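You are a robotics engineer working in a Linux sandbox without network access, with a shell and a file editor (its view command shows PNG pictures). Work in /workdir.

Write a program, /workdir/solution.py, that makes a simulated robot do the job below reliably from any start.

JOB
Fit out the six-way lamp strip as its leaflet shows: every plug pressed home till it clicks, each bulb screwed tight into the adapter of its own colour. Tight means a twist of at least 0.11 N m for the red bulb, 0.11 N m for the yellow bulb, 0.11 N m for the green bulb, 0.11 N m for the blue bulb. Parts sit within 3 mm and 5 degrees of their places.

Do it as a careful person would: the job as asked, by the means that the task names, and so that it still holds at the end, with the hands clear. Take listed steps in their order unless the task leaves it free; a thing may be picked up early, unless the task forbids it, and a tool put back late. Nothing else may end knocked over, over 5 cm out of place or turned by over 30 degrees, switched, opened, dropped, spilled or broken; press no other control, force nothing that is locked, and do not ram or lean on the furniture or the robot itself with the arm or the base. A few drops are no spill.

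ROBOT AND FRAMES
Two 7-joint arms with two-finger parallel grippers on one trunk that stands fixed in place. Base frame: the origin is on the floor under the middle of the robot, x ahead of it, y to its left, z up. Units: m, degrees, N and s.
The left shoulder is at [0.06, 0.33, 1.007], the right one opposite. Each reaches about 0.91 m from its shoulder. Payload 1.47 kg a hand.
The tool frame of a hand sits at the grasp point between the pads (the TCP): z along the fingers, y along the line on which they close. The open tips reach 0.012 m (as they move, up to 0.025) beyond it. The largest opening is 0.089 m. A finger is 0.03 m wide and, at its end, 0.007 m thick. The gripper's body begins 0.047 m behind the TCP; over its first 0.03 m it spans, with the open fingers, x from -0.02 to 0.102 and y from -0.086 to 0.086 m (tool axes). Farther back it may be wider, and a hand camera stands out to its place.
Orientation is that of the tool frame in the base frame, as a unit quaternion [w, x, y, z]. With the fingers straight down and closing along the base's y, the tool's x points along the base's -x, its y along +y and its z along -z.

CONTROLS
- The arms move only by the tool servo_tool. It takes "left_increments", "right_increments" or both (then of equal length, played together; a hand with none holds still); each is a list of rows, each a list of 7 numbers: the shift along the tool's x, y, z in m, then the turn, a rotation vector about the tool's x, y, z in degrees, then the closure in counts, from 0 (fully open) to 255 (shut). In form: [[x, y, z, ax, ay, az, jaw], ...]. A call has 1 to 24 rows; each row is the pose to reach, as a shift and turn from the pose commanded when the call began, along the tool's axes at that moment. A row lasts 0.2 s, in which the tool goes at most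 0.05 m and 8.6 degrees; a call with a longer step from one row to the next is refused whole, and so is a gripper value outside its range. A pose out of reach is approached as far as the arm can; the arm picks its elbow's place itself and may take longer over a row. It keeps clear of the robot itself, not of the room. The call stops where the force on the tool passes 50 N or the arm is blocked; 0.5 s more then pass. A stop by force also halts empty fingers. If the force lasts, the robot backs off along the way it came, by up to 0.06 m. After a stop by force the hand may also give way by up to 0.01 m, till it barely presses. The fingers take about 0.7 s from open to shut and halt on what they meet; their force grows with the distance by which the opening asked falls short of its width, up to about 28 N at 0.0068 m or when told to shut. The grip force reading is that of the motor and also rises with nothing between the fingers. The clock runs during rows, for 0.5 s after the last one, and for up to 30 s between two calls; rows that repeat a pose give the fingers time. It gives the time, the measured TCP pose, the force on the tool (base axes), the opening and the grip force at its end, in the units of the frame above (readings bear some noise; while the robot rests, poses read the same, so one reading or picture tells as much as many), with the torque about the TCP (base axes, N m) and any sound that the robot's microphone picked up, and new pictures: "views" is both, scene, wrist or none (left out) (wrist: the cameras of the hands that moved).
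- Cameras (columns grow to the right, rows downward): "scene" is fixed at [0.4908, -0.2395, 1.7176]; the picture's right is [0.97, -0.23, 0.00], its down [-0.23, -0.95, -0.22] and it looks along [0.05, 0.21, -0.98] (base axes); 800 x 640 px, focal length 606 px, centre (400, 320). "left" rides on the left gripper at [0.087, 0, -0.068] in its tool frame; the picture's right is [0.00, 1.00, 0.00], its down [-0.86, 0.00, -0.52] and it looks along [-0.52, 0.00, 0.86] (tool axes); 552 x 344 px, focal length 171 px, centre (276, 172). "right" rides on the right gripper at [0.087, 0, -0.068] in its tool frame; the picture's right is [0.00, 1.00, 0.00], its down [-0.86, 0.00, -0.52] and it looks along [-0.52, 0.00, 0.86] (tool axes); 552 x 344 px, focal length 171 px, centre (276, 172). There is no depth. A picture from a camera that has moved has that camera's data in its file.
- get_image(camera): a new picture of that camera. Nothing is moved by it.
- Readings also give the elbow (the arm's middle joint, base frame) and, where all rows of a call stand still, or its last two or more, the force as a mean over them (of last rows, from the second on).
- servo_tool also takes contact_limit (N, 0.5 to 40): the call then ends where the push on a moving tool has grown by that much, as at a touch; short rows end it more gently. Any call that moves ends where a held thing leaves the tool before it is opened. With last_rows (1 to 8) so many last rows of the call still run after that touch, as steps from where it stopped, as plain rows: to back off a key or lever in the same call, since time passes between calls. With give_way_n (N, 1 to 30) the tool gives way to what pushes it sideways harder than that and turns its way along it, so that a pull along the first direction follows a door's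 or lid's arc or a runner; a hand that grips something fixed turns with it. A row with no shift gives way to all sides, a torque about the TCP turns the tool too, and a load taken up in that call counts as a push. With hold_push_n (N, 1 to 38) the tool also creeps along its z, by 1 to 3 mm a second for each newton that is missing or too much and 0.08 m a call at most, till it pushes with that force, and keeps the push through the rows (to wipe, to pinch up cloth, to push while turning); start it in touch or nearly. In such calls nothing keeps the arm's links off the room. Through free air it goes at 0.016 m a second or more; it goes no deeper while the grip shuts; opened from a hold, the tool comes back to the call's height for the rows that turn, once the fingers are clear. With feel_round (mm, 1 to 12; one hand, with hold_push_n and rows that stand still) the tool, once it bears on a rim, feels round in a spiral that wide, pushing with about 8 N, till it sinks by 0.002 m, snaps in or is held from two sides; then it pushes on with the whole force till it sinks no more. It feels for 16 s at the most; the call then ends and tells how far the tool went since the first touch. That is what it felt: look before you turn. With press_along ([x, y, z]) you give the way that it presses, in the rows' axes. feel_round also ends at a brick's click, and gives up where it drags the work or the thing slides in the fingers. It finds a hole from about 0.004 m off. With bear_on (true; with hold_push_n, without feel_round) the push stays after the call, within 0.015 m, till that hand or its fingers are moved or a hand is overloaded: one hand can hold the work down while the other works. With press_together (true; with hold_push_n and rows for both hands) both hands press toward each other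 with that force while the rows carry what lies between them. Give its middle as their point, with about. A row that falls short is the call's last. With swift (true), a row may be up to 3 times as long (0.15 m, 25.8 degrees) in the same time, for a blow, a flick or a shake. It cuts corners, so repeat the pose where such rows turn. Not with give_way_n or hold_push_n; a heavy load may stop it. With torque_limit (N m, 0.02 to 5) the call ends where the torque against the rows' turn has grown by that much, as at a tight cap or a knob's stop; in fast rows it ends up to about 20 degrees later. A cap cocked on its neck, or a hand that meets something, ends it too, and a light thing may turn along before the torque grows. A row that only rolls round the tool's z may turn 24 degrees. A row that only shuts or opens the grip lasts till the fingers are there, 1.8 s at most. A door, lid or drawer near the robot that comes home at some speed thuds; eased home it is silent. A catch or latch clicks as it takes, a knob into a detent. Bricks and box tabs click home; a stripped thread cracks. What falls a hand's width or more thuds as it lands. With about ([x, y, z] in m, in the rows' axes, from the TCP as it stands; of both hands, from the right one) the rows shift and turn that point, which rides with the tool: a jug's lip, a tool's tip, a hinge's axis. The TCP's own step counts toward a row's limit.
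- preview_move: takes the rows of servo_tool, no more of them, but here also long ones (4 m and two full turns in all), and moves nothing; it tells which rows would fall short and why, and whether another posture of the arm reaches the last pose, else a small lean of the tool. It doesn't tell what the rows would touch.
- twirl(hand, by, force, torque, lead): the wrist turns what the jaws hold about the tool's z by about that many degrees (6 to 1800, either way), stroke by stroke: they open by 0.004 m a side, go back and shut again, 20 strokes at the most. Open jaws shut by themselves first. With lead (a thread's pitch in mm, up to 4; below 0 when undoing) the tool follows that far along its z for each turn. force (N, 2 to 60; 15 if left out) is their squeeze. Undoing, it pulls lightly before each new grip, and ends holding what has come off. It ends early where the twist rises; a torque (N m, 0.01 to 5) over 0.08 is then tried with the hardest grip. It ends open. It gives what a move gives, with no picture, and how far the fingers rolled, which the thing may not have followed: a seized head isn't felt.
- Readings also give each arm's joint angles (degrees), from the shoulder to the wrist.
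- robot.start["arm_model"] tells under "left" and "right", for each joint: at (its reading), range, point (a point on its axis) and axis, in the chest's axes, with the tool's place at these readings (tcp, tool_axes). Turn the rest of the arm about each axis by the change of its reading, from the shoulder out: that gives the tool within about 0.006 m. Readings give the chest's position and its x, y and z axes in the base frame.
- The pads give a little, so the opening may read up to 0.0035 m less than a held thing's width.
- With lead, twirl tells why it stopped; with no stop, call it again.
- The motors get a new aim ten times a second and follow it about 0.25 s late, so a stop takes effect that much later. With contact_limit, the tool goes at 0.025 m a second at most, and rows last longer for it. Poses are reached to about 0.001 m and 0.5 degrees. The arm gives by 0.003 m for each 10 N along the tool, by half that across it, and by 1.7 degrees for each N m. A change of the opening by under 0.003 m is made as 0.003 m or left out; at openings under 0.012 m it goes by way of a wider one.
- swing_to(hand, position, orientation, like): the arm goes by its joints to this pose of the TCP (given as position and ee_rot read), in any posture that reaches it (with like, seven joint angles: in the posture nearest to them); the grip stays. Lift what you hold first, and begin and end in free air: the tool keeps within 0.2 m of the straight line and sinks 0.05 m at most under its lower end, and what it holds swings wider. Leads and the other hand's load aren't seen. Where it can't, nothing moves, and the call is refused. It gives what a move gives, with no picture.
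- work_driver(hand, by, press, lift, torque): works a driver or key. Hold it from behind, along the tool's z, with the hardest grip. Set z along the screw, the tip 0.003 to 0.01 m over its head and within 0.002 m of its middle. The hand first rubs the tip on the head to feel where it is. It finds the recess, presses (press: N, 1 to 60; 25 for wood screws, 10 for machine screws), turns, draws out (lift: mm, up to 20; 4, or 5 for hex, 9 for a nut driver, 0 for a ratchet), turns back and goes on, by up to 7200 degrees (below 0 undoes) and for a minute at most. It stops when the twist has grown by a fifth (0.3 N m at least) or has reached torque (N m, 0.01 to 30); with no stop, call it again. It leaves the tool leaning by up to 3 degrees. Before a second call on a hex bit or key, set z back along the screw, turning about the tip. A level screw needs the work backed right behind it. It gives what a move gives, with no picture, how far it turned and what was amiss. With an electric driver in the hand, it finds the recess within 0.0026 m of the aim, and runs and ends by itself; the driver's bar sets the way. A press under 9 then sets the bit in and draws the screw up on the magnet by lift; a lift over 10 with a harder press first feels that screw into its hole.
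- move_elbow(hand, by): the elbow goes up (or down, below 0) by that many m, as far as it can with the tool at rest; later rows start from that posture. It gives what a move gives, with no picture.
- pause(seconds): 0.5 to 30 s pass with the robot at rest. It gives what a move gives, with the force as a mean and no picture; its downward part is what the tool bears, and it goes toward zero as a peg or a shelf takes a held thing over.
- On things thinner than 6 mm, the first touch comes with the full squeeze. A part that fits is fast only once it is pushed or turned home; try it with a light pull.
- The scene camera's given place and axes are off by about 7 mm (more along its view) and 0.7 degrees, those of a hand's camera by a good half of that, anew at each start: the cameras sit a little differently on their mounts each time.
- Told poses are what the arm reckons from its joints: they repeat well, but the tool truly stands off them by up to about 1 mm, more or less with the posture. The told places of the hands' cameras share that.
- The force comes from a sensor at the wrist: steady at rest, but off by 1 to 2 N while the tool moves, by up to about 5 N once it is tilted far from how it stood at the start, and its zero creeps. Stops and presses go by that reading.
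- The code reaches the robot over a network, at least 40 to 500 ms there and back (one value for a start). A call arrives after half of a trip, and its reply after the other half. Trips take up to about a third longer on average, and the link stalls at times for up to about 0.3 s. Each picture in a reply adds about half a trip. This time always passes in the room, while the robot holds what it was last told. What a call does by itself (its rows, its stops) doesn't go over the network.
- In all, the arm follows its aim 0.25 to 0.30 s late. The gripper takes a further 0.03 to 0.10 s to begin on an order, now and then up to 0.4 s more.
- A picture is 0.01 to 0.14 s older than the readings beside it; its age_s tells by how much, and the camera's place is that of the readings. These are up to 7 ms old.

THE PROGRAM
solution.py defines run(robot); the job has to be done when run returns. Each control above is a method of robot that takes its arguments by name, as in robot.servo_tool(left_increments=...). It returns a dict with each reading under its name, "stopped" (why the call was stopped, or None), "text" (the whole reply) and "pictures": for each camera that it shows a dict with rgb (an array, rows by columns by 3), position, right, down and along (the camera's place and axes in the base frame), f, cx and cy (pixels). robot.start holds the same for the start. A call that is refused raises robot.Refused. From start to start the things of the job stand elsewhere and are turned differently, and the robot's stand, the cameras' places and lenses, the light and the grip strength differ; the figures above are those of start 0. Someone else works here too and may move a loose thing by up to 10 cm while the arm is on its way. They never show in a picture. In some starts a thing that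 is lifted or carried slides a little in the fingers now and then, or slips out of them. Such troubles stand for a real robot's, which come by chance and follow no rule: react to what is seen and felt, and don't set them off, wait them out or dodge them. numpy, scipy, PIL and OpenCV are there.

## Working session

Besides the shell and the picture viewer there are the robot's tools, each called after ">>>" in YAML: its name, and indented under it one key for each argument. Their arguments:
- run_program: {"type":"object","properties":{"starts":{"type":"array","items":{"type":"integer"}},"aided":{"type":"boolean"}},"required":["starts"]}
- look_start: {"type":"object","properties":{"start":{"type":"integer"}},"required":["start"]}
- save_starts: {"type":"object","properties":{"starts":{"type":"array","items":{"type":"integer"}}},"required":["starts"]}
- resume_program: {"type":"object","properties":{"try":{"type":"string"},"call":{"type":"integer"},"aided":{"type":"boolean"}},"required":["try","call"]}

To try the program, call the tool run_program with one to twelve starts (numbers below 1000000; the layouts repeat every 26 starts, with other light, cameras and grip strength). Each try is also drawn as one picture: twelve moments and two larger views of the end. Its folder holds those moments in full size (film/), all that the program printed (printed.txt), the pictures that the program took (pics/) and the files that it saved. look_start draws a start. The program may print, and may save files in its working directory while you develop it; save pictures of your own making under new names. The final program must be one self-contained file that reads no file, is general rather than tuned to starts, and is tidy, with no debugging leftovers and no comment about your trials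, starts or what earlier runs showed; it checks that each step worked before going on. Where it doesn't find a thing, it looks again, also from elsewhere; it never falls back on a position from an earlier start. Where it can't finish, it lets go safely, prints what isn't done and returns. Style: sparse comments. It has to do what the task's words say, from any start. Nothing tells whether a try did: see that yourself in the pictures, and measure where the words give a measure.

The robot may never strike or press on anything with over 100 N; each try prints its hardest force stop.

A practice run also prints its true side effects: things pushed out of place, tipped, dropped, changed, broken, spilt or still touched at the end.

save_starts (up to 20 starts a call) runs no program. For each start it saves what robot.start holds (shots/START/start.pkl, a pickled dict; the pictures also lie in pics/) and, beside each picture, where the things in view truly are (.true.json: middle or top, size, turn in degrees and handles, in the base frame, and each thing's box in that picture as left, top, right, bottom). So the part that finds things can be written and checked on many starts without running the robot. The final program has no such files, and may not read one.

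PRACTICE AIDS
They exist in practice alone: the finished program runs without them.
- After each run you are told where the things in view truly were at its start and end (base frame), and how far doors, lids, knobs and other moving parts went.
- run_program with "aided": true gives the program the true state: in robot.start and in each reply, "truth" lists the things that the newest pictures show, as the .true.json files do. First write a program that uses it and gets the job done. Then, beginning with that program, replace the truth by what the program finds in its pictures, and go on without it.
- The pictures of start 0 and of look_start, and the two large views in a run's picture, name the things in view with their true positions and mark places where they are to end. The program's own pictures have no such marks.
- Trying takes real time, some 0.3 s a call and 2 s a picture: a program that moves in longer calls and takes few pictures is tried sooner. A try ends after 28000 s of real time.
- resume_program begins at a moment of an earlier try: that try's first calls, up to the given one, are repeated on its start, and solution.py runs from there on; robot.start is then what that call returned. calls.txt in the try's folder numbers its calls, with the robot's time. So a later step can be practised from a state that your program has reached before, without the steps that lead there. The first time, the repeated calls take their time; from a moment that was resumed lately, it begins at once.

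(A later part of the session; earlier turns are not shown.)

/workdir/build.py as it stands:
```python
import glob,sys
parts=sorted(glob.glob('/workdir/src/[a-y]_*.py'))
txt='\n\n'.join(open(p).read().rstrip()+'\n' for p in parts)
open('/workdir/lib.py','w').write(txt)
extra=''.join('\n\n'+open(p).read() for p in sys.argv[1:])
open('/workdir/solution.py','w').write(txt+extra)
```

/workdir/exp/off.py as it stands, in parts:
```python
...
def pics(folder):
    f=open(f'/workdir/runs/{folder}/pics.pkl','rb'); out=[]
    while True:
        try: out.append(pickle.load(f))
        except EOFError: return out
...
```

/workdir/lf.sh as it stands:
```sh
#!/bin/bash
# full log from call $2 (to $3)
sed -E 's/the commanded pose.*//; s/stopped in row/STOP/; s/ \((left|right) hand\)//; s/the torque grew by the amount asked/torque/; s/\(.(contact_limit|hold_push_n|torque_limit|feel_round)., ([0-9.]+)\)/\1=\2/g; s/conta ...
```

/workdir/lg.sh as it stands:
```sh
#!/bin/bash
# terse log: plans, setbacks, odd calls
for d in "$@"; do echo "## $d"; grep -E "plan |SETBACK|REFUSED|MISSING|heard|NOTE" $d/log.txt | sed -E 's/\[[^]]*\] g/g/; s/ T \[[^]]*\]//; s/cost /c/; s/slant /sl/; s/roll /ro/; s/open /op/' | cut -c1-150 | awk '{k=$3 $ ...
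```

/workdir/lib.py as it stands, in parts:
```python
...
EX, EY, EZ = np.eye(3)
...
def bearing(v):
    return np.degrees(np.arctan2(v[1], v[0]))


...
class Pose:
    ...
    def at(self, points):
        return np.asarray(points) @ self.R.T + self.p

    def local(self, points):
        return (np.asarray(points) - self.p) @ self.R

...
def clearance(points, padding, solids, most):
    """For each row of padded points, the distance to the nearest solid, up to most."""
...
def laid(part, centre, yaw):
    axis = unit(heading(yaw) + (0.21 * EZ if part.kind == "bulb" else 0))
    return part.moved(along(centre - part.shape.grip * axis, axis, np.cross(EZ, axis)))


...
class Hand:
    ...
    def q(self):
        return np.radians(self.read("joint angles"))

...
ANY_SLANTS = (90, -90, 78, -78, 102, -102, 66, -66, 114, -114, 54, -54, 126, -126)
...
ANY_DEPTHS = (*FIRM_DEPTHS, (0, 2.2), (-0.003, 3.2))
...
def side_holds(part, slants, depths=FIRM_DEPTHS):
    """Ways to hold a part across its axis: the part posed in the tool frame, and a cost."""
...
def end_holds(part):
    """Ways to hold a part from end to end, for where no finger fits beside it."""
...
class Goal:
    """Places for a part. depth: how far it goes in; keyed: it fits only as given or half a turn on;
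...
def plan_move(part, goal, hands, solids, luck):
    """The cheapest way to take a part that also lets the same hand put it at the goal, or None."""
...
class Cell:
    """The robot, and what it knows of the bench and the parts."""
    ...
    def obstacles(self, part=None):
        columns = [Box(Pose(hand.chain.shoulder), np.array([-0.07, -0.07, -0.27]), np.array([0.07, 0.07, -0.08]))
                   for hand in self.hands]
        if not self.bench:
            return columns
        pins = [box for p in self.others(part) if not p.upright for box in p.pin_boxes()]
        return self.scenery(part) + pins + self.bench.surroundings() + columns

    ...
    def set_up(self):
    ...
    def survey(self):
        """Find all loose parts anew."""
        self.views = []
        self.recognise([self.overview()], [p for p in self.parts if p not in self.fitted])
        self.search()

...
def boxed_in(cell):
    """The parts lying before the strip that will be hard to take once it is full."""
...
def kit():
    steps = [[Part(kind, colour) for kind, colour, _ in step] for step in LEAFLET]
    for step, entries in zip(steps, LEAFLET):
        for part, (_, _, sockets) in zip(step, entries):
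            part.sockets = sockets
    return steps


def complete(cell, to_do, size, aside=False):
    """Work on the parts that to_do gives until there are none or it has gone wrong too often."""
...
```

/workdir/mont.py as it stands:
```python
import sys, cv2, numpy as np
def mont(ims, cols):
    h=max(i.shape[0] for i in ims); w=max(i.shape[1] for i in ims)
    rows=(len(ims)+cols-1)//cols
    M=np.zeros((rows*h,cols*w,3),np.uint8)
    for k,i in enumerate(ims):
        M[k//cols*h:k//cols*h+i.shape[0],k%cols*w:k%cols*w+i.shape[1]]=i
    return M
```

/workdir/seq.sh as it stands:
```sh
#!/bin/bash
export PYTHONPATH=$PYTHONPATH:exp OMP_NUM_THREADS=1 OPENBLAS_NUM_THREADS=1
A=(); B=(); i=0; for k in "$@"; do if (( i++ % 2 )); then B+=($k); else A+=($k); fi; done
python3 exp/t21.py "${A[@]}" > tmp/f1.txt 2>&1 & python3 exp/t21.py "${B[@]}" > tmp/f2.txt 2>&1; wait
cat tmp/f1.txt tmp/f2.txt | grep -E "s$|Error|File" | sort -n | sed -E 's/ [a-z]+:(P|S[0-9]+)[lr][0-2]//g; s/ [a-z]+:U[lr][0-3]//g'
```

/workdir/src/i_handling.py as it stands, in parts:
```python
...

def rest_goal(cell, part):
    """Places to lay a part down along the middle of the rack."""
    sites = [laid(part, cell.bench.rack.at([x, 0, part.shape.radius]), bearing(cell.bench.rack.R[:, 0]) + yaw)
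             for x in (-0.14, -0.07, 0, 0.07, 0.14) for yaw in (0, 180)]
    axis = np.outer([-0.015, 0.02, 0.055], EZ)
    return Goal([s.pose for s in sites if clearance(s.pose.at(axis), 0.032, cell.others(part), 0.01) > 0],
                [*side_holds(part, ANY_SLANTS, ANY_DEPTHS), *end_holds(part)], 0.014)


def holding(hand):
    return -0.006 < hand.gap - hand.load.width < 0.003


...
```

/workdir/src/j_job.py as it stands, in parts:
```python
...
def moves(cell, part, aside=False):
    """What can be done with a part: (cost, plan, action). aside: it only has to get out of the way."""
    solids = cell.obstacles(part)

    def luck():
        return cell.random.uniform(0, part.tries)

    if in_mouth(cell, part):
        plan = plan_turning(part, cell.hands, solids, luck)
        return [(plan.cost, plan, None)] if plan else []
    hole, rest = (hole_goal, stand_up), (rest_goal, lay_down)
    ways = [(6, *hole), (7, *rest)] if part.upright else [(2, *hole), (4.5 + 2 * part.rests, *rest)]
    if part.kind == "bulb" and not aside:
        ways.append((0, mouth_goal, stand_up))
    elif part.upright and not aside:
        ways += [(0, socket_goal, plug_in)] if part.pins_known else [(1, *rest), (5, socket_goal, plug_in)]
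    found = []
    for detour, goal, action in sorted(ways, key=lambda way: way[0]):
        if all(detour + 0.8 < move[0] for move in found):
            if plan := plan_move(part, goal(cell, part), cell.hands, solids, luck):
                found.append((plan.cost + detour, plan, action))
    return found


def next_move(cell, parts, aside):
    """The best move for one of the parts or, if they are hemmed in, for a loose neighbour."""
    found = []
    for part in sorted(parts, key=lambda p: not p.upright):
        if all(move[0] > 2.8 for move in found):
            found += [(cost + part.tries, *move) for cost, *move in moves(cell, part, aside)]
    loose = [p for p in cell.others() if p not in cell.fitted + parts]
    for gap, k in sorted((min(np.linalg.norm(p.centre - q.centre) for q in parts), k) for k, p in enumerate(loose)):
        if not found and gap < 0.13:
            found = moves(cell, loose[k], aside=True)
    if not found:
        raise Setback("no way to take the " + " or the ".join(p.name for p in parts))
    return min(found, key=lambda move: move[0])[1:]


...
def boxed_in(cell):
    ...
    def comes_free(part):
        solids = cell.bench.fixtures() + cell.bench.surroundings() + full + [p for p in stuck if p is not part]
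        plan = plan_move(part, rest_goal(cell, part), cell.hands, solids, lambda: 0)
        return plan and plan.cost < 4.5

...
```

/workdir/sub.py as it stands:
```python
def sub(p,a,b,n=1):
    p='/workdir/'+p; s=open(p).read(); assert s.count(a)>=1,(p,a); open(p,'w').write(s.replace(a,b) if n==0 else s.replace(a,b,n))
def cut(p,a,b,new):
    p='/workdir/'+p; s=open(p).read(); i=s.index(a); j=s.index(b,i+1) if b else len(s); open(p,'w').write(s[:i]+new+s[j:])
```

```bash
cat /tmp/bash_jobs.1000/daf5bce47d91/stdout /tmp/bash_jobs.1000/daf5bce47d91/stderr
```

```text
0 nl:Ld0r4 ga:LEr2 ba:Ul6 bb:LEl3 60s
1 nl:LEr2 nl:Ld6r3 ba:LEr2 ga:LEr3 rb:Ur7! yb:LEr2 bb:Ur5 37s
2 nl:LEl2 ga:Ld7r3 yb:LEl1 bb:LEl2 57s
3 ra:Ul4 ba:LEl2 rb:Ur4 yb:Ul4 45s
4 bb:L*d0l4 nl:Ul4 ga:LEr2 ya:Ld3l3 yb:LEl2 69s
5 ya:Ld11r1 rb:Ul4 58s
6 nl:LEl1 ra:LEr2 ga:Ld3r3 yb:LEl1 bb:Ul5 56s
7 nl:U*r6 nl:LEr1 ga:LEr2 gb:Ur4 72s
8 ya:LEr2 ga:LEr2 54s
9 ba:LEl2 ga:LEl2 yb:Ul4 33s
10 nl:LEl1 ga:Ul4 ra:LEr2 rb:Ld10r0 gb:Ul4 67s
11 ga:LEr2 rb:LEr2 43s
12 ya:LEl2 ra:Ur6! bb:LEl2 54s
13 nl:Ld6r2 ga:Ul4 ba:LEl2 ra:LEl2 yb:LEl2 68s
14 ra:LEr2 ya:LEr2 ga:LEr3 yb:Ul4 gb:LEl2 66s
15 nl:LEl1 nl:LEr1 ra:LEr2 ga:LEl2 ya:Ul5 46s
16 ya:LEr2 gb:LEr1 26s
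17 nl:Ld10l1 nl:Ul4 ba:LEr5 ya:LEr2 gb:Ul4 64s
18 ya:L*d-3l6 yb:LEl2 gb:LEl2 bb:LEr2 78s
19 nl:LEl1 nl:LEl2 ga:LEl2 ra:LEl2 rb:Ur4 65s
20 ba:L*d-5r7! nl:LEr3 rb:Ur4 yb:Ur5 gb:Ul5 bb:Ur5 61s
21 ra:LEr3 bb:Ld6r1 41s
22 ra:L*d-3l4 ya:L*Er3 ya:U*r2 ga:L*d-3r5 !!NOWAY ['green bulb'] nl:Ld10r1 nl:Ld10r0 nl:Ld10r0 nl:Ld10r0 nl:Ld10r0 nl:Ld10r0 nl:Ld10r0 nl:Ld10r0 nl:Ld10r0 nl:Ld10r0 nl:Ld10r0 nl:Ld10r0 nl:Ld11r0 nl:Ld10r0 nl:Ld10r0 !!LOOP gb:LEl2 64s
23 ya:L*d-3r4 nl:LEr3 ba:Ld10r1 ga:LEr3 gb:Ul4 52s
24 bb:L*d0r4 nl:L*d-3r4 ra:Ur4 ya:LEl2 ga:LEr2 ba:LEr2 105s
25 ra:LEl2 ba:LEr2 ya:LEr2 rb:LEl1 yb:LEl2 63s
```

```bash
cd /workdir && python3 - <<'E'
from sub import *
p='src/i_handling.py'
cut(p,'def rest_goal','def holding','''def rest_goal(cell, part, others=None):
    """The roomiest places to lay a part down on the rack, away from its holes."""
    shape, rack = part.shape, cell.bench.rack
    others = cell.others(part) if others is None else others
    sites = [laid(part, rack.at([x + way * (shape.grip - (shape.top + shape.foot) / 2), y, shape.radius]),
                  bearing(way * rack.R[:, 0])).pose for x in (-0.156, 0, 0.156) for y in (-0.03, 0.03) for way in (1, -1)]
    axis = np.outer(np.linspace(shape.foot + 0.01, shape.top - 0.01, 4), EZ)
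    room = clearance(np.array([site.at(axis) for site in sites]), shape.radius, others, 0.03)
    return Goal([site for site, r in zip(sites, room) if r > max(0.008, room.max() - 0.006)],
                [*side_holds(part, ANY_SLANTS, ANY_DEPTHS), *end_holds(part)], 0.014)


''')
p='src/j_job.py'
sub(p,'plan_move(part, rest_goal(cell, part), cell','plan_move(part, rest_goal(cell, part, []), cell')
sub(p,'''    ways = [(6, *hole), (7, *rest)] if part.upright else [(2, *hole), (4.5 + 2 * part.rests, *rest)]
''','''    ways = [(6 if part.upright else 2, *hole)]
    if part.rests < 2 + part.tries:
        ways.append(((7 if part.upright else 4.5) + 2 * part.rests, *rest))
''')
sub(p,'''    for gap, k in sorted((min(np.linalg.norm(p.centre - q.centre) for q in parts), k) for k, p in enumerate(loose)):
        if not found and gap < 0.13:
            found = moves(cell, loose[k], aside=True)
''','''    for other in sorted(loose, key=lambda p: min(np.linalg.norm(p.centre - q.centre) for q in parts)):
        if not found and any(is_in_the_way(cell, other, part, aside) for part in parts):
            found = moves(cell, other, aside=True)
''')
sub(p,'''def next_move(''','''def is_in_the_way(cell, other, part, aside):
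    if np.linalg.norm(other.centre - part.centre) < 0.1:
        return True
    pose, other.pose = other.pose, None
    helps = moves(cell, part, aside)
    other.pose = pose
    return bool(helps)


def next_move(''')
E
python3 build.py exp/dev.py; ./seq.sh 22 24 18 4 20 2
```

```text
2 nl:LEl2 ga:Ld7r3 yb:LEl1 bb:LEl2 56s
4 bb:L*d0l4 nl:Ul4 ga:LEr2 ya:Ld3l3 yb:LEl1 69s
18 ya:L*d-0l7! yb:LEl2 gb:LEl2 bb:LEr2 83s
20 ba:L*d-5r7! nl:LEr3 rb:Ur4 yb:Ur5 gb:Ul5 bb:Ur5 66s
22 ra:L*d-3l4 gb:L*d0l5 ya:LEr2 ga:LEr2 50s
24 bb:L*d0r4 nl:L*d-3r4 ra:LEl2 ya:LEl2 ba:LEr2 ga:LEl3 125s
```

```bash
cd /workdir && cat > exp/e13.py <<'E'
def FROM_START(robot):
    steps=kit(); cell=Cell(robot,sum(steps,[])); cell.set_up()
    complete(cell, lambda: boxed_in(cell), 1, aside=True)
    global moves
    def moves(cell,part,aside=False):
        g=rest_goal(cell,part); g.holds=list(end_holds(part)); pl=plan_move(part,g,cell.hands,cell.obstacles(part),lambda:0)
        return [(pl.cost,pl,lay_down)] if pl else []
    complete(cell, lambda: [p for p in cell.others() if not p.upright and cell.bench.rack.local(p.centre)[1]>.068][:3*(sum(p.rests for p in cell.parts)<4)], 1, aside=True)
    cell.survey()
E
python3 build.py exp/dev.py exp/e13.py
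```

```text
(no output)
```

>>> run_program:
  starts: [4,18,22,24]
  aided: true

```text
start 4: the program ran to its end; ended at 189 s after 75 calls; force stops 0; side effects: none; picture: runs/029_start4/film.png
truly, at the start (base frame, m): dome night light middle [0.522, -0.168, 0.754], turned -106.0 degrees; dome night light middle [0.36, 0.225, 0.753], turned -151.0 degrees; red bulb adapter middle [0.356, 0.132, 0.777], turned -45.0 degrees; yellow bulb adapter middle [0.319, 0.065, 0.75], turned -103.0 degrees; green bulb adapter middle [0.715, -0.04, 0.75], turned -139.0 degrees; blue bulb adapter middle [0.657, -0.17, 0.75], turned 48.0 degrees; red bulb middle [0.519, 0.187, 0.752], turned 39.0 degrees; yellow bulb middle [0.558, 0.115, 0.749], turned 147.0 degrees; green bulb middle [0.405, -0.019, 0.749], turned 176.0 degrees; blue bulb middle [0.655, 0.013, 0.749], turned -130.0 degrees; stand post middle [0.75, -0.184, 0.8], turned -45.0 degrees; stopper rod middle [0.791, -0.143, 0.806], turned -45.0 degrees
truly, at the end (base frame, m): dome night light middle [0.522, -0.168, 0.754], turned -106.0 degrees; dome night light middle [0.36, 0.225, 0.753], turned -151.0 degrees; red bulb adapter middle [0.356, 0.132, 0.777], turned -45.0 degrees; yellow bulb adapter middle [0.319, 0.065, 0.75], turned -103.0 degrees; green bulb adapter middle [0.528, 0.061, 0.775], turned -136.0 degrees; blue bulb adapter middle [0.657, -0.17, 0.75], turned 48.0 degrees; red bulb middle [0.519, 0.187, 0.752], turned 39.0 degrees; yellow bulb middle [0.62, -0.064, 0.773], turned -153.0 degrees; green bulb middle [0.405, -0.019, 0.749], turned 176.0 degrees; blue bulb middle [0.593, -0.093, 0.773], turned -126.0 degrees
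no way to take the red bulb
no way to take the red bulb
no way to take the red bulb

start 18: the program ran to its end; ended at 182 s after 91 calls; force stops 0; side effects: none; picture: runs/029_start18/film.png
truly, at the start (base frame, m): dome night light middle [0.497, 0.202, 0.754], turned 150.0 degrees; dome night light middle [0.425, 0.259, 0.754], turned -112.0 degrees; red bulb adapter middle [0.397, -0.005, 0.75], turned 135.0 degrees; yellow bulb adapter middle [0.684, 0.007, 0.75], turned 109.0 degrees; green bulb adapter middle [0.706, -0.136, 0.75], turned -89.0 degrees; blue bulb adapter middle [0.605, -0.148, 0.777], turned -163.0 degrees; red bulb middle [0.462, -0.079, 0.749], turned 110.0 degrees; yellow bulb middle [0.547, 0.15, 0.749], turned -176.0 degrees; green bulb middle [0.612, 0.063, 0.749], turned -65.0 degrees; blue bulb middle [0.729, -0.066, 0.749], turned -148.0 degrees; lamp strip leaflet middle [0.755, 0.256, 0.863], turned -45.0 degrees
truly, at the end (base frame, m): dome night light middle [0.497, 0.202, 0.754], turned 150.0 degrees; dome night light middle [0.377, 0.129, 0.778], turned -135.0 degrees; red bulb adapter middle [0.397, -0.005, 0.75], turned 135.0 degrees; yellow bulb adapter middle [0.523, 0.054, 0.775], turned -135.0 degrees; green bulb adapter middle [0.706, -0.136, 0.75], turned -89.0 degrees; blue bulb adapter middle [0.605, -0.148, 0.777], turned -163.0 degrees; red bulb middle [0.462, -0.079, 0.749], turned 110.0 degrees; yellow bulb middle [0.547, 0.15, 0.749], turned -176.0 degrees; green bulb middle [0.638, -0.05, 0.773], turned -90.0 degrees; blue bulb middle [0.492, 0.025, 0.773], turned -124.0 degrees

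start 22: the program ran to its end; ended at 182 s after 99 calls; force stops 0; side effects: none; picture: runs/029_start22/film.png
truly, at the start (base frame, m): dome night light middle [0.495, 0.02, 0.773], turned -90.0 degrees; dome night light middle [0.41, 0.18, 0.754], turned 160.0 degrees; red bulb adapter middle [0.644, 0.029, 0.75], turned -140.0 degrees; yellow bulb adapter middle [0.632, -0.18, 0.75], turned 143.0 degrees; green bulb adapter middle [0.628, -0.105, 0.75], turned 173.0 degrees; blue bulb adapter middle [0.456, -0.277, 0.75], turned -63.0 degrees; red bulb middle [0.495, -0.066, 0.772], turned -90.0 degrees; yellow bulb middle [0.52, 0.251, 0.749], turned 22.0 degrees; green bulb middle [0.631, -0.029, 0.749], turned -160.0 degrees; blue bulb middle [0.55, -0.234, 0.749], turned 64.0 degrees; stand post middle [0.55, -0.31, 0.8], turned -90.0 degrees; stopper rod middle [0.608, -0.31, 0.806], turned -90.0 degrees; spacer sleeve middle [0.485, -0.395, 0.745], turned -90.0 degrees; bean hopper middle [0.68, -0.31, 0.778], turned -90.0 degrees; clamp knob middle [0.48, -0.485, 0.741], turned -90.0 degrees
truly, at the end (base frame, m): dome night light middle [0.495, 0.02, 0.773], turned -90.0 degrees; dome night light middle [0.41, 0.18, 0.754], turned 160.0 degrees; red bulb adapter middle [0.553, 0.02, 0.775], turned -180.0 degrees; yellow bulb adapter middle [0.548, 0.175, 0.775], turned 179.0 degrees; green bulb adapter middle [0.627, -0.104, 0.75], turned 173.0 degrees; blue bulb adapter middle [0.456, -0.277, 0.75], turned -63.0 degrees; red bulb middle [0.495, -0.066, 0.772], turned -90.0 degrees; yellow bulb middle [0.52, 0.251, 0.749], turned 22.0 degrees; green bulb middle [0.565, -0.136, 0.773], turned -177.0 degrees; blue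 bulb middle [0.532, -0.223, 0.749], turned 135.0 degrees
the blue bulb is not where it was

start 24: the program ran to its end; ended at 193 s after 88 calls; force stops 0; side effects: none; picture: runs/029_start24/film.png
truly, at the start (base frame, m): dome night light middle [0.612, 0.013, 0.754], turned -110.0 degrees; dome night light middle [0.335, -0.011, 0.753], turned 68.0 degrees; red bulb adapter middle [0.263, 0.07, 0.75], turned -78.0 degrees; yellow bulb adapter middle [0.451, -0.12, 0.75], turned -58.0 degrees; green bulb adapter middle [0.651, -0.049, 0.75], turned -148.0 degrees; blue bulb adapter middle [0.648, -0.246, 0.75], turned -136.0 degrees; red bulb middle [0.679, -0.128, 0.749], turned -142.0 degrees; yellow bulb middle [0.455, 0.182, 0.752], turned 74.0 degrees; green bulb middle [0.381, 0.036, 0.772], turned -45.0 degrees; blue bulb middle [0.54, 0.07, 0.749], turned -103.0 degrees; lamp strip leaflet middle [0.735, 0.22, 0.863], turned -42.0 degrees; stand post middle [0.714, -0.219, 0.8], turned -45.0 degrees; stopper rod middle [0.755, -0.178, 0.806], turned -45.0 degrees; bean hopper middle [0.806, -0.127, 0.778], turned -45.0 degrees; spacer sleeve middle [0.728, -0.325, 0.745], turned -45.0 degrees
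truly, at the end (base frame, m): dome night light middle [0.554, -0.133, 0.778], turned -135.0 degrees; dome night light middle [0.335, -0.011, 0.753], turned 68.0 degrees; red bulb adapter middle [0.263, 0.07, 0.75], turned -78.0 degrees; yellow bulb adapter middle [0.451, -0.12, 0.75], turned -58.0 degrees; green bulb adapter middle [0.378, 0.131, 0.775], turned -135.0 degrees; blue bulb adapter middle [0.648, -0.246, 0.75], turned -136.0 degrees; red bulb middle [0.679, -0.128, 0.749], turned -142.0 degrees; yellow bulb middle [0.455, 0.182, 0.752], turned 74.0 degrees; green bulb middle [0.381, 0.036, 0.772], turned -45.0 degrees; blue bulb middle [0.49, 0.025, 0.773], turned -125.0 degrees
```

```bash
cd /workdir; ./lg.sh runs/029* | grep -v " plan "
```

```text
## runs/029_start18
11 17 NOTE boxed ['yellow adapter', 'blue bulb'] 21s
15 54 NOTE pick yellow adapter left c6.27 sl114 d-3 op46 ->14
28 78 NOTE boxed [] 11s
32 93 NOTE pick night light left c1.15 END op85 ->14
50 120 NOTE pick green bulb left c2.39 END op87 ->14
74 157 NOTE pick blue bulb right c1.90 END op84 ->14
## runs/029_start22
11 16 NOTE boxed ['red adapter', 'green adapter', 'green bulb'] 8s
15 48 NOTE pick red adapter left c4.28 sl90 d-3 op49 ->14
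28 70 NOTE boxed ['green adapter', 'green bulb'] 4s
32 81 NOTE pick green bulb left c5.06 sl78 d0 op53 ->14
45 102 NOTE boxed [] 3s
50 109 NOTE pick yellow adapter left c2.92 END op89 ->14
69 136 NOTE pick green adapter left c2.12 END op89 ->14
72 139 SETBACK the blue bulb is not where it was
84 161 NOTE pick green bulb right c1.11 END op88 ->14
## runs/029_start24
10 17 NOTE boxed ['night light', 'green adapter', 'blue bulb'] 17s
14 52 NOTE pick blue bulb left c3.47 sl-78 d0 op53 ->14
26 73 NOTE boxed ['night light', 'green adapter'] 14s
30 97 NOTE pick night light left c4.01 sl-78 d-0 op55 ->14
43 118 NOTE boxed [] 5s
54 145 NOTE pick green adapter right c2.26 END op89 ->14
73 173 NOTE pick green adapter left c1.43 END op89 ->14
## runs/029_start4
11 18 NOTE boxed ['green adapter', 'blue bulb'] 15s
16 55 NOTE pick blue bulb left c3.87 sl-78 d0 op57 ->14
28 77 NOTE boxed [] 7s
39 102 NOTE pick green adapter right c2.48 END op89 ->14
56 132 NOTE pick yellow bulb right c3.33 END op80 ->14
70 154 SETBACK no way to take the red bulb
73 165 SETBACK no way to take the red bulb
74 165 SETBACK no way to take the red bulb
```

```bash
cd /workdir && W=190 ./lf.sh 029_start4 56 70; cat > exp/tr.py <<'E'
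# usage: tr.py folder name : true places over time
from off import *
last=None
for r in pics(sys.argv[1]):
    T=[(t['centre'],t['yaw'],t['tilt']) for t in r['truth'] or [] if t['name']==sys.argv[2]]
    if T: 
        if T!=last: print('\n',T,end=' ')
        print(r['n'],end=' '); last=T
print()
E
export PYTHONPATH=$PYTHONPATH:exp; python3 exp/tr.py 029_start22 'blue bulb'; python3 exp/tr.py 029_start4 'blue bulb'; python3 exp/tr.py 029_start4 'yellow bulb'; W=150 ./lf.sh 029_start22 45 60
```

```text
56 132 look 100 drift [-0.2 -0.2 -0.2]
56 132 found yellow bulb [559. 114.8 749.5] tilt 78 ERR [ 1. -0.2 0.5] tilt 78 yaw 147.0 pins 56/0
56 132 0.5s
56 132 review yellow bulb [559. 114.8 749.5] tilt 78 ERR [ 1. -0.2 0.5] tilt 78 yaw 147.0 pins 56/0
56 132 inspect yellow bulb [559. 114.8 749.5] tilt 78 ERR [ 1. -0.2 0.5] tilt 78 yaw 147.0 pins 56/0
56 132 NOTE pick yellow bulb right cost 3.33 END op80 ->14
57 135.4 r servo 1 [517.1 100.1 816.4] g 79.4 F [1.0,-0.2,0.4] T [0.04,0.16,-0.01] 
58 136.9 r swing 0 [558. 113.7 834.8] g 79.4 F [0.7,-0.5,0.1] T [0.07,0.1,-0.01] [38 45 5 74 -4 59 -1]
59 138.0 r swing 0 [558. 113.1 804.8] g 80.1 F [0.2,-0.3,-0.4] T [0.06,0.04,0.0] [38 47 5 75 -4 55 -1]
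60 138 look 150 drift [-0.2 -0.5 -0.3]
60 138 review yellow bulb [559. 114.9 749.4] tilt 78 ERR [ 1. -0.1 0.4] tilt 78 yaw 147.0 pins 56/0
61 142.0 r servo 12 cl=6 [558.9 115.7 754.2] g 79.4 F [0.5,-0.4,-0.2] T [0.05,0.07,0.0] 
62 143.8 r servo 1 [558.9 115.7 754.7] g 75.6 F [0.5,-0.4,-0.4] T [0.05,0.07,0.0] 
63 145.2 r servo 3 [559.4 115.7 794.3] g 75.6 F [0.4,-0.5,-0.7] T [0.07,0.06,-0.01] 
64 145 look 127 drift [-0.3 -0.3 -0.4]
64 145 load [ 3. 15.4 1.7] [ 11.6 54.8 -12.1] yellow bulb [559.7 115.9 789.5] tilt 78 ERR [0.7 0.9 0.5] tilt 78 yaw 148.0 pins 56/-0
65 147.2 r swing 0 [638.2 -51.4 825.7] g 75.6 F [0.8,-0.3,-0.1] T [0.03,0.13,-0.01] [24 40 2 84 -1 54 -8]
66 148.4 r swing 0 [638.1 -50.3 803.5] g 75.6 F [0.7,-0.5,-0.2] T [0.07,0.11,0.01] [24 42 3 84 -1 51 -8]
67 148 look 31 drift [-0.1 -0.1 0.2]
67 148 load [ 3. 15.4 1.7] [ 11.6 54.8 -12.1] yellow bulb [638.1 -50.1 798.5] tilt 78 ERR [ 1.1 -0.1 0.5] tilt 79 yaw 137.0 pins 45/-0
68 151.6 r servo 13 cl=3 [638.1 -49.7 778.8] g 75.6 F [0.6,-0.5,0.4] T [0.05,0.09,-0.01] STOP 10: force; 
68 152 lower -> 0.9
69 152.8 r servo 1 [637.6 -50.3 779. ] g 81.9 F [0.6,-0.3,-0.2] T [0.04,0.1,0.0] 
70 154.4 r servo 3 [637.2 -50. 828.6] g 81.9 F [0.5,-0.7,0.1] T [0.1,0.09,-0.01] 
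70 154 == checkpoint
70 154 SETBACK no way to take the red bulb
70 154 == checkpoint

 [([0.55, -0.234, 0.749], 64.0, 78)] 6 13 15 18 22 25 30 32 35 39 42 48 50 53 
 [([0.536, -0.226, 0.749], 134.0, 78)] 57 
 [([0.532, -0.223, 0.749], 135.0, 78)] 60 66 69 72 75 82 84 87 91 93 99 

 [([0.655, 0.013, 0.749], -130.0, 79)] 6 13 16 19 
 [([0.655, 0.013, 0.789], -131.0, 79)] 23 
 [([0.595, -0.093, 0.798], -125.0, 78)] 25 
 [([0.593, -0.093, 0.773], -126.0, 79)] 37 39 41 45 47 53 56 60 64 67 73 74 75 

 [([0.558, 0.115, 0.749], 147.0, 78)] 6 13 16 19 23 25 37 39 41 45 47 53 56 60 
 [([0.559, 0.115, 0.789], 148.0, 78)] 64 
 [([0.637, -0.05, 0.798], 137.0, 79)] 67 
 [([0.62, -0.064, 0.773], -153.0, 78)] 73 74 75 
45 101.5 l servo 3 [ 561.5 -121. 849.9] g 51.5 F [-0.2,-0.2,0.3] T [0.06,-0.02,-0.01] 
45 102 NOTE boxed [] 3s
45 102 == checkpoint
45 102 plan lay_down 0 yellow adapter left cost 2.67 slant -22 roll 0 open 89 0.2s
46 106.1 l swing 0 [ 569.6 -150.7 844. ] g 51.5 F [-0.6,0.2,0.1] T [-0.03,-0.08,0.0] [48 41 -6 85 3 37 95]
47 107.2 l swing 0 [ 573.4 -165.9 840.9] g 52.0 F [0.2,0.6,0.1] T [-0.05,-0.01,-0.02] [48 40 -4 90 2 24 78]
48 107 look 46 drift [ 0.3 1.3 -0. ]
49 109.1 l swing 0 [ 594.5 -147.9 847.7] g 51.5 F [-0.5,0.3,0.5] T [-0.02,-0.07,0.01] [32 48 11 70 2 50 37]
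50 109 look 108 drift [-0.2 -0. -0.4]
50 109 found yellow adapter [ 630.1 -180.3 749. ] tilt 89 ERR [-1.9 -0.3 -1. ] tilt 90 yaw 143.0 pins -36/-0
50 109 0.9s
50 109 review yellow adapter [ 630.2 -180.2 749.2] tilt 89 ERR [-1.8 -0.2 -0.8] tilt 90 yaw 143.0 pins -36/-0
50 109 inspect yellow adapter [ 630.2 -180.2 749.2] tilt 89 ERR [-1.8 -0.2 -0.8] tilt 90 yaw 143.0 pins -36/21
50 109 NOTE pick yellow adapter left cost 2.92 END op89 ->14
51 111.5 l servo 1 [ 594.7 -147.9 848.2] g 88.9 F [-0.4,0.5,0.5] T [-0.04,-0.07,0.01] 
52 113.0 l swing 0 [ 622. -172. 800.8] g 88.9 F [0.7,0.7,-0.2] T [-0.07,0.05,-0.03] [44 55 -4 68 3 37 4]
53 113 look 94 drift [ 0.4 0.8 -0.1]
53 113 review yellow adapter [ 630.2 -179.7 749.9] tilt 89 ERR [-1.8 0.3 -0.1] tilt 90 yaw 143.0 pins -36/21
54 116.5 l servo 12 cl=6 [ 634.5 -184.1 755.9] g 88.9 F [-0.3,-0.4,0.1] T [0.05,-0.05,0.02] 
55 118.0 l servo 1 [ 634.3 -184.2 755.6] g 80.9 F [-0.4,-0.1,0.0] T [0.01,-0.05,0.01] 
56 119.4 l servo 3 [ 633.8 -183.4 794.8] g 80.9 F [-0.3,-0.2,-0.2] T [0.04,-0.03,0.0] 
57 119 look 92 drift [-0.2 -0.3 -0.3]
57 119 load [-7.4 20.5 3.2] [-0.1 57.3 -0. ] yellow adapter [ 627.5 -180.8 789.3] tilt 89 ERR [-3.5 -0.8 -0.7] tilt 90 yaw 144.0 pins -36/21
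58 121.2 l swing 0 [602.7 36. 824.5] g 80.9 F [-0.7,0.1,-0.6] T [0.01,-0.08,0.01] [35 35 -8 94 6 48 9]
59 123.1 l swing 0 [570.4 174.5 801.7] g 80.9 F [-0.2,-0.4,-0.2] T [0.07,-0.03,0.0] [ 26 26 -10 112 7 44 12]
60 123 look 32 drift [-0.2 0.3 -0. ]
60 123 load [-7.4 20.5 3.2] [-0.1 57.3 -0. ] yellow adapter [561.5 174. 798.8] tilt 90 ERR [-3.5 -1. -0.2] tilt 91 yaw 179.0 pins -0/-0
```

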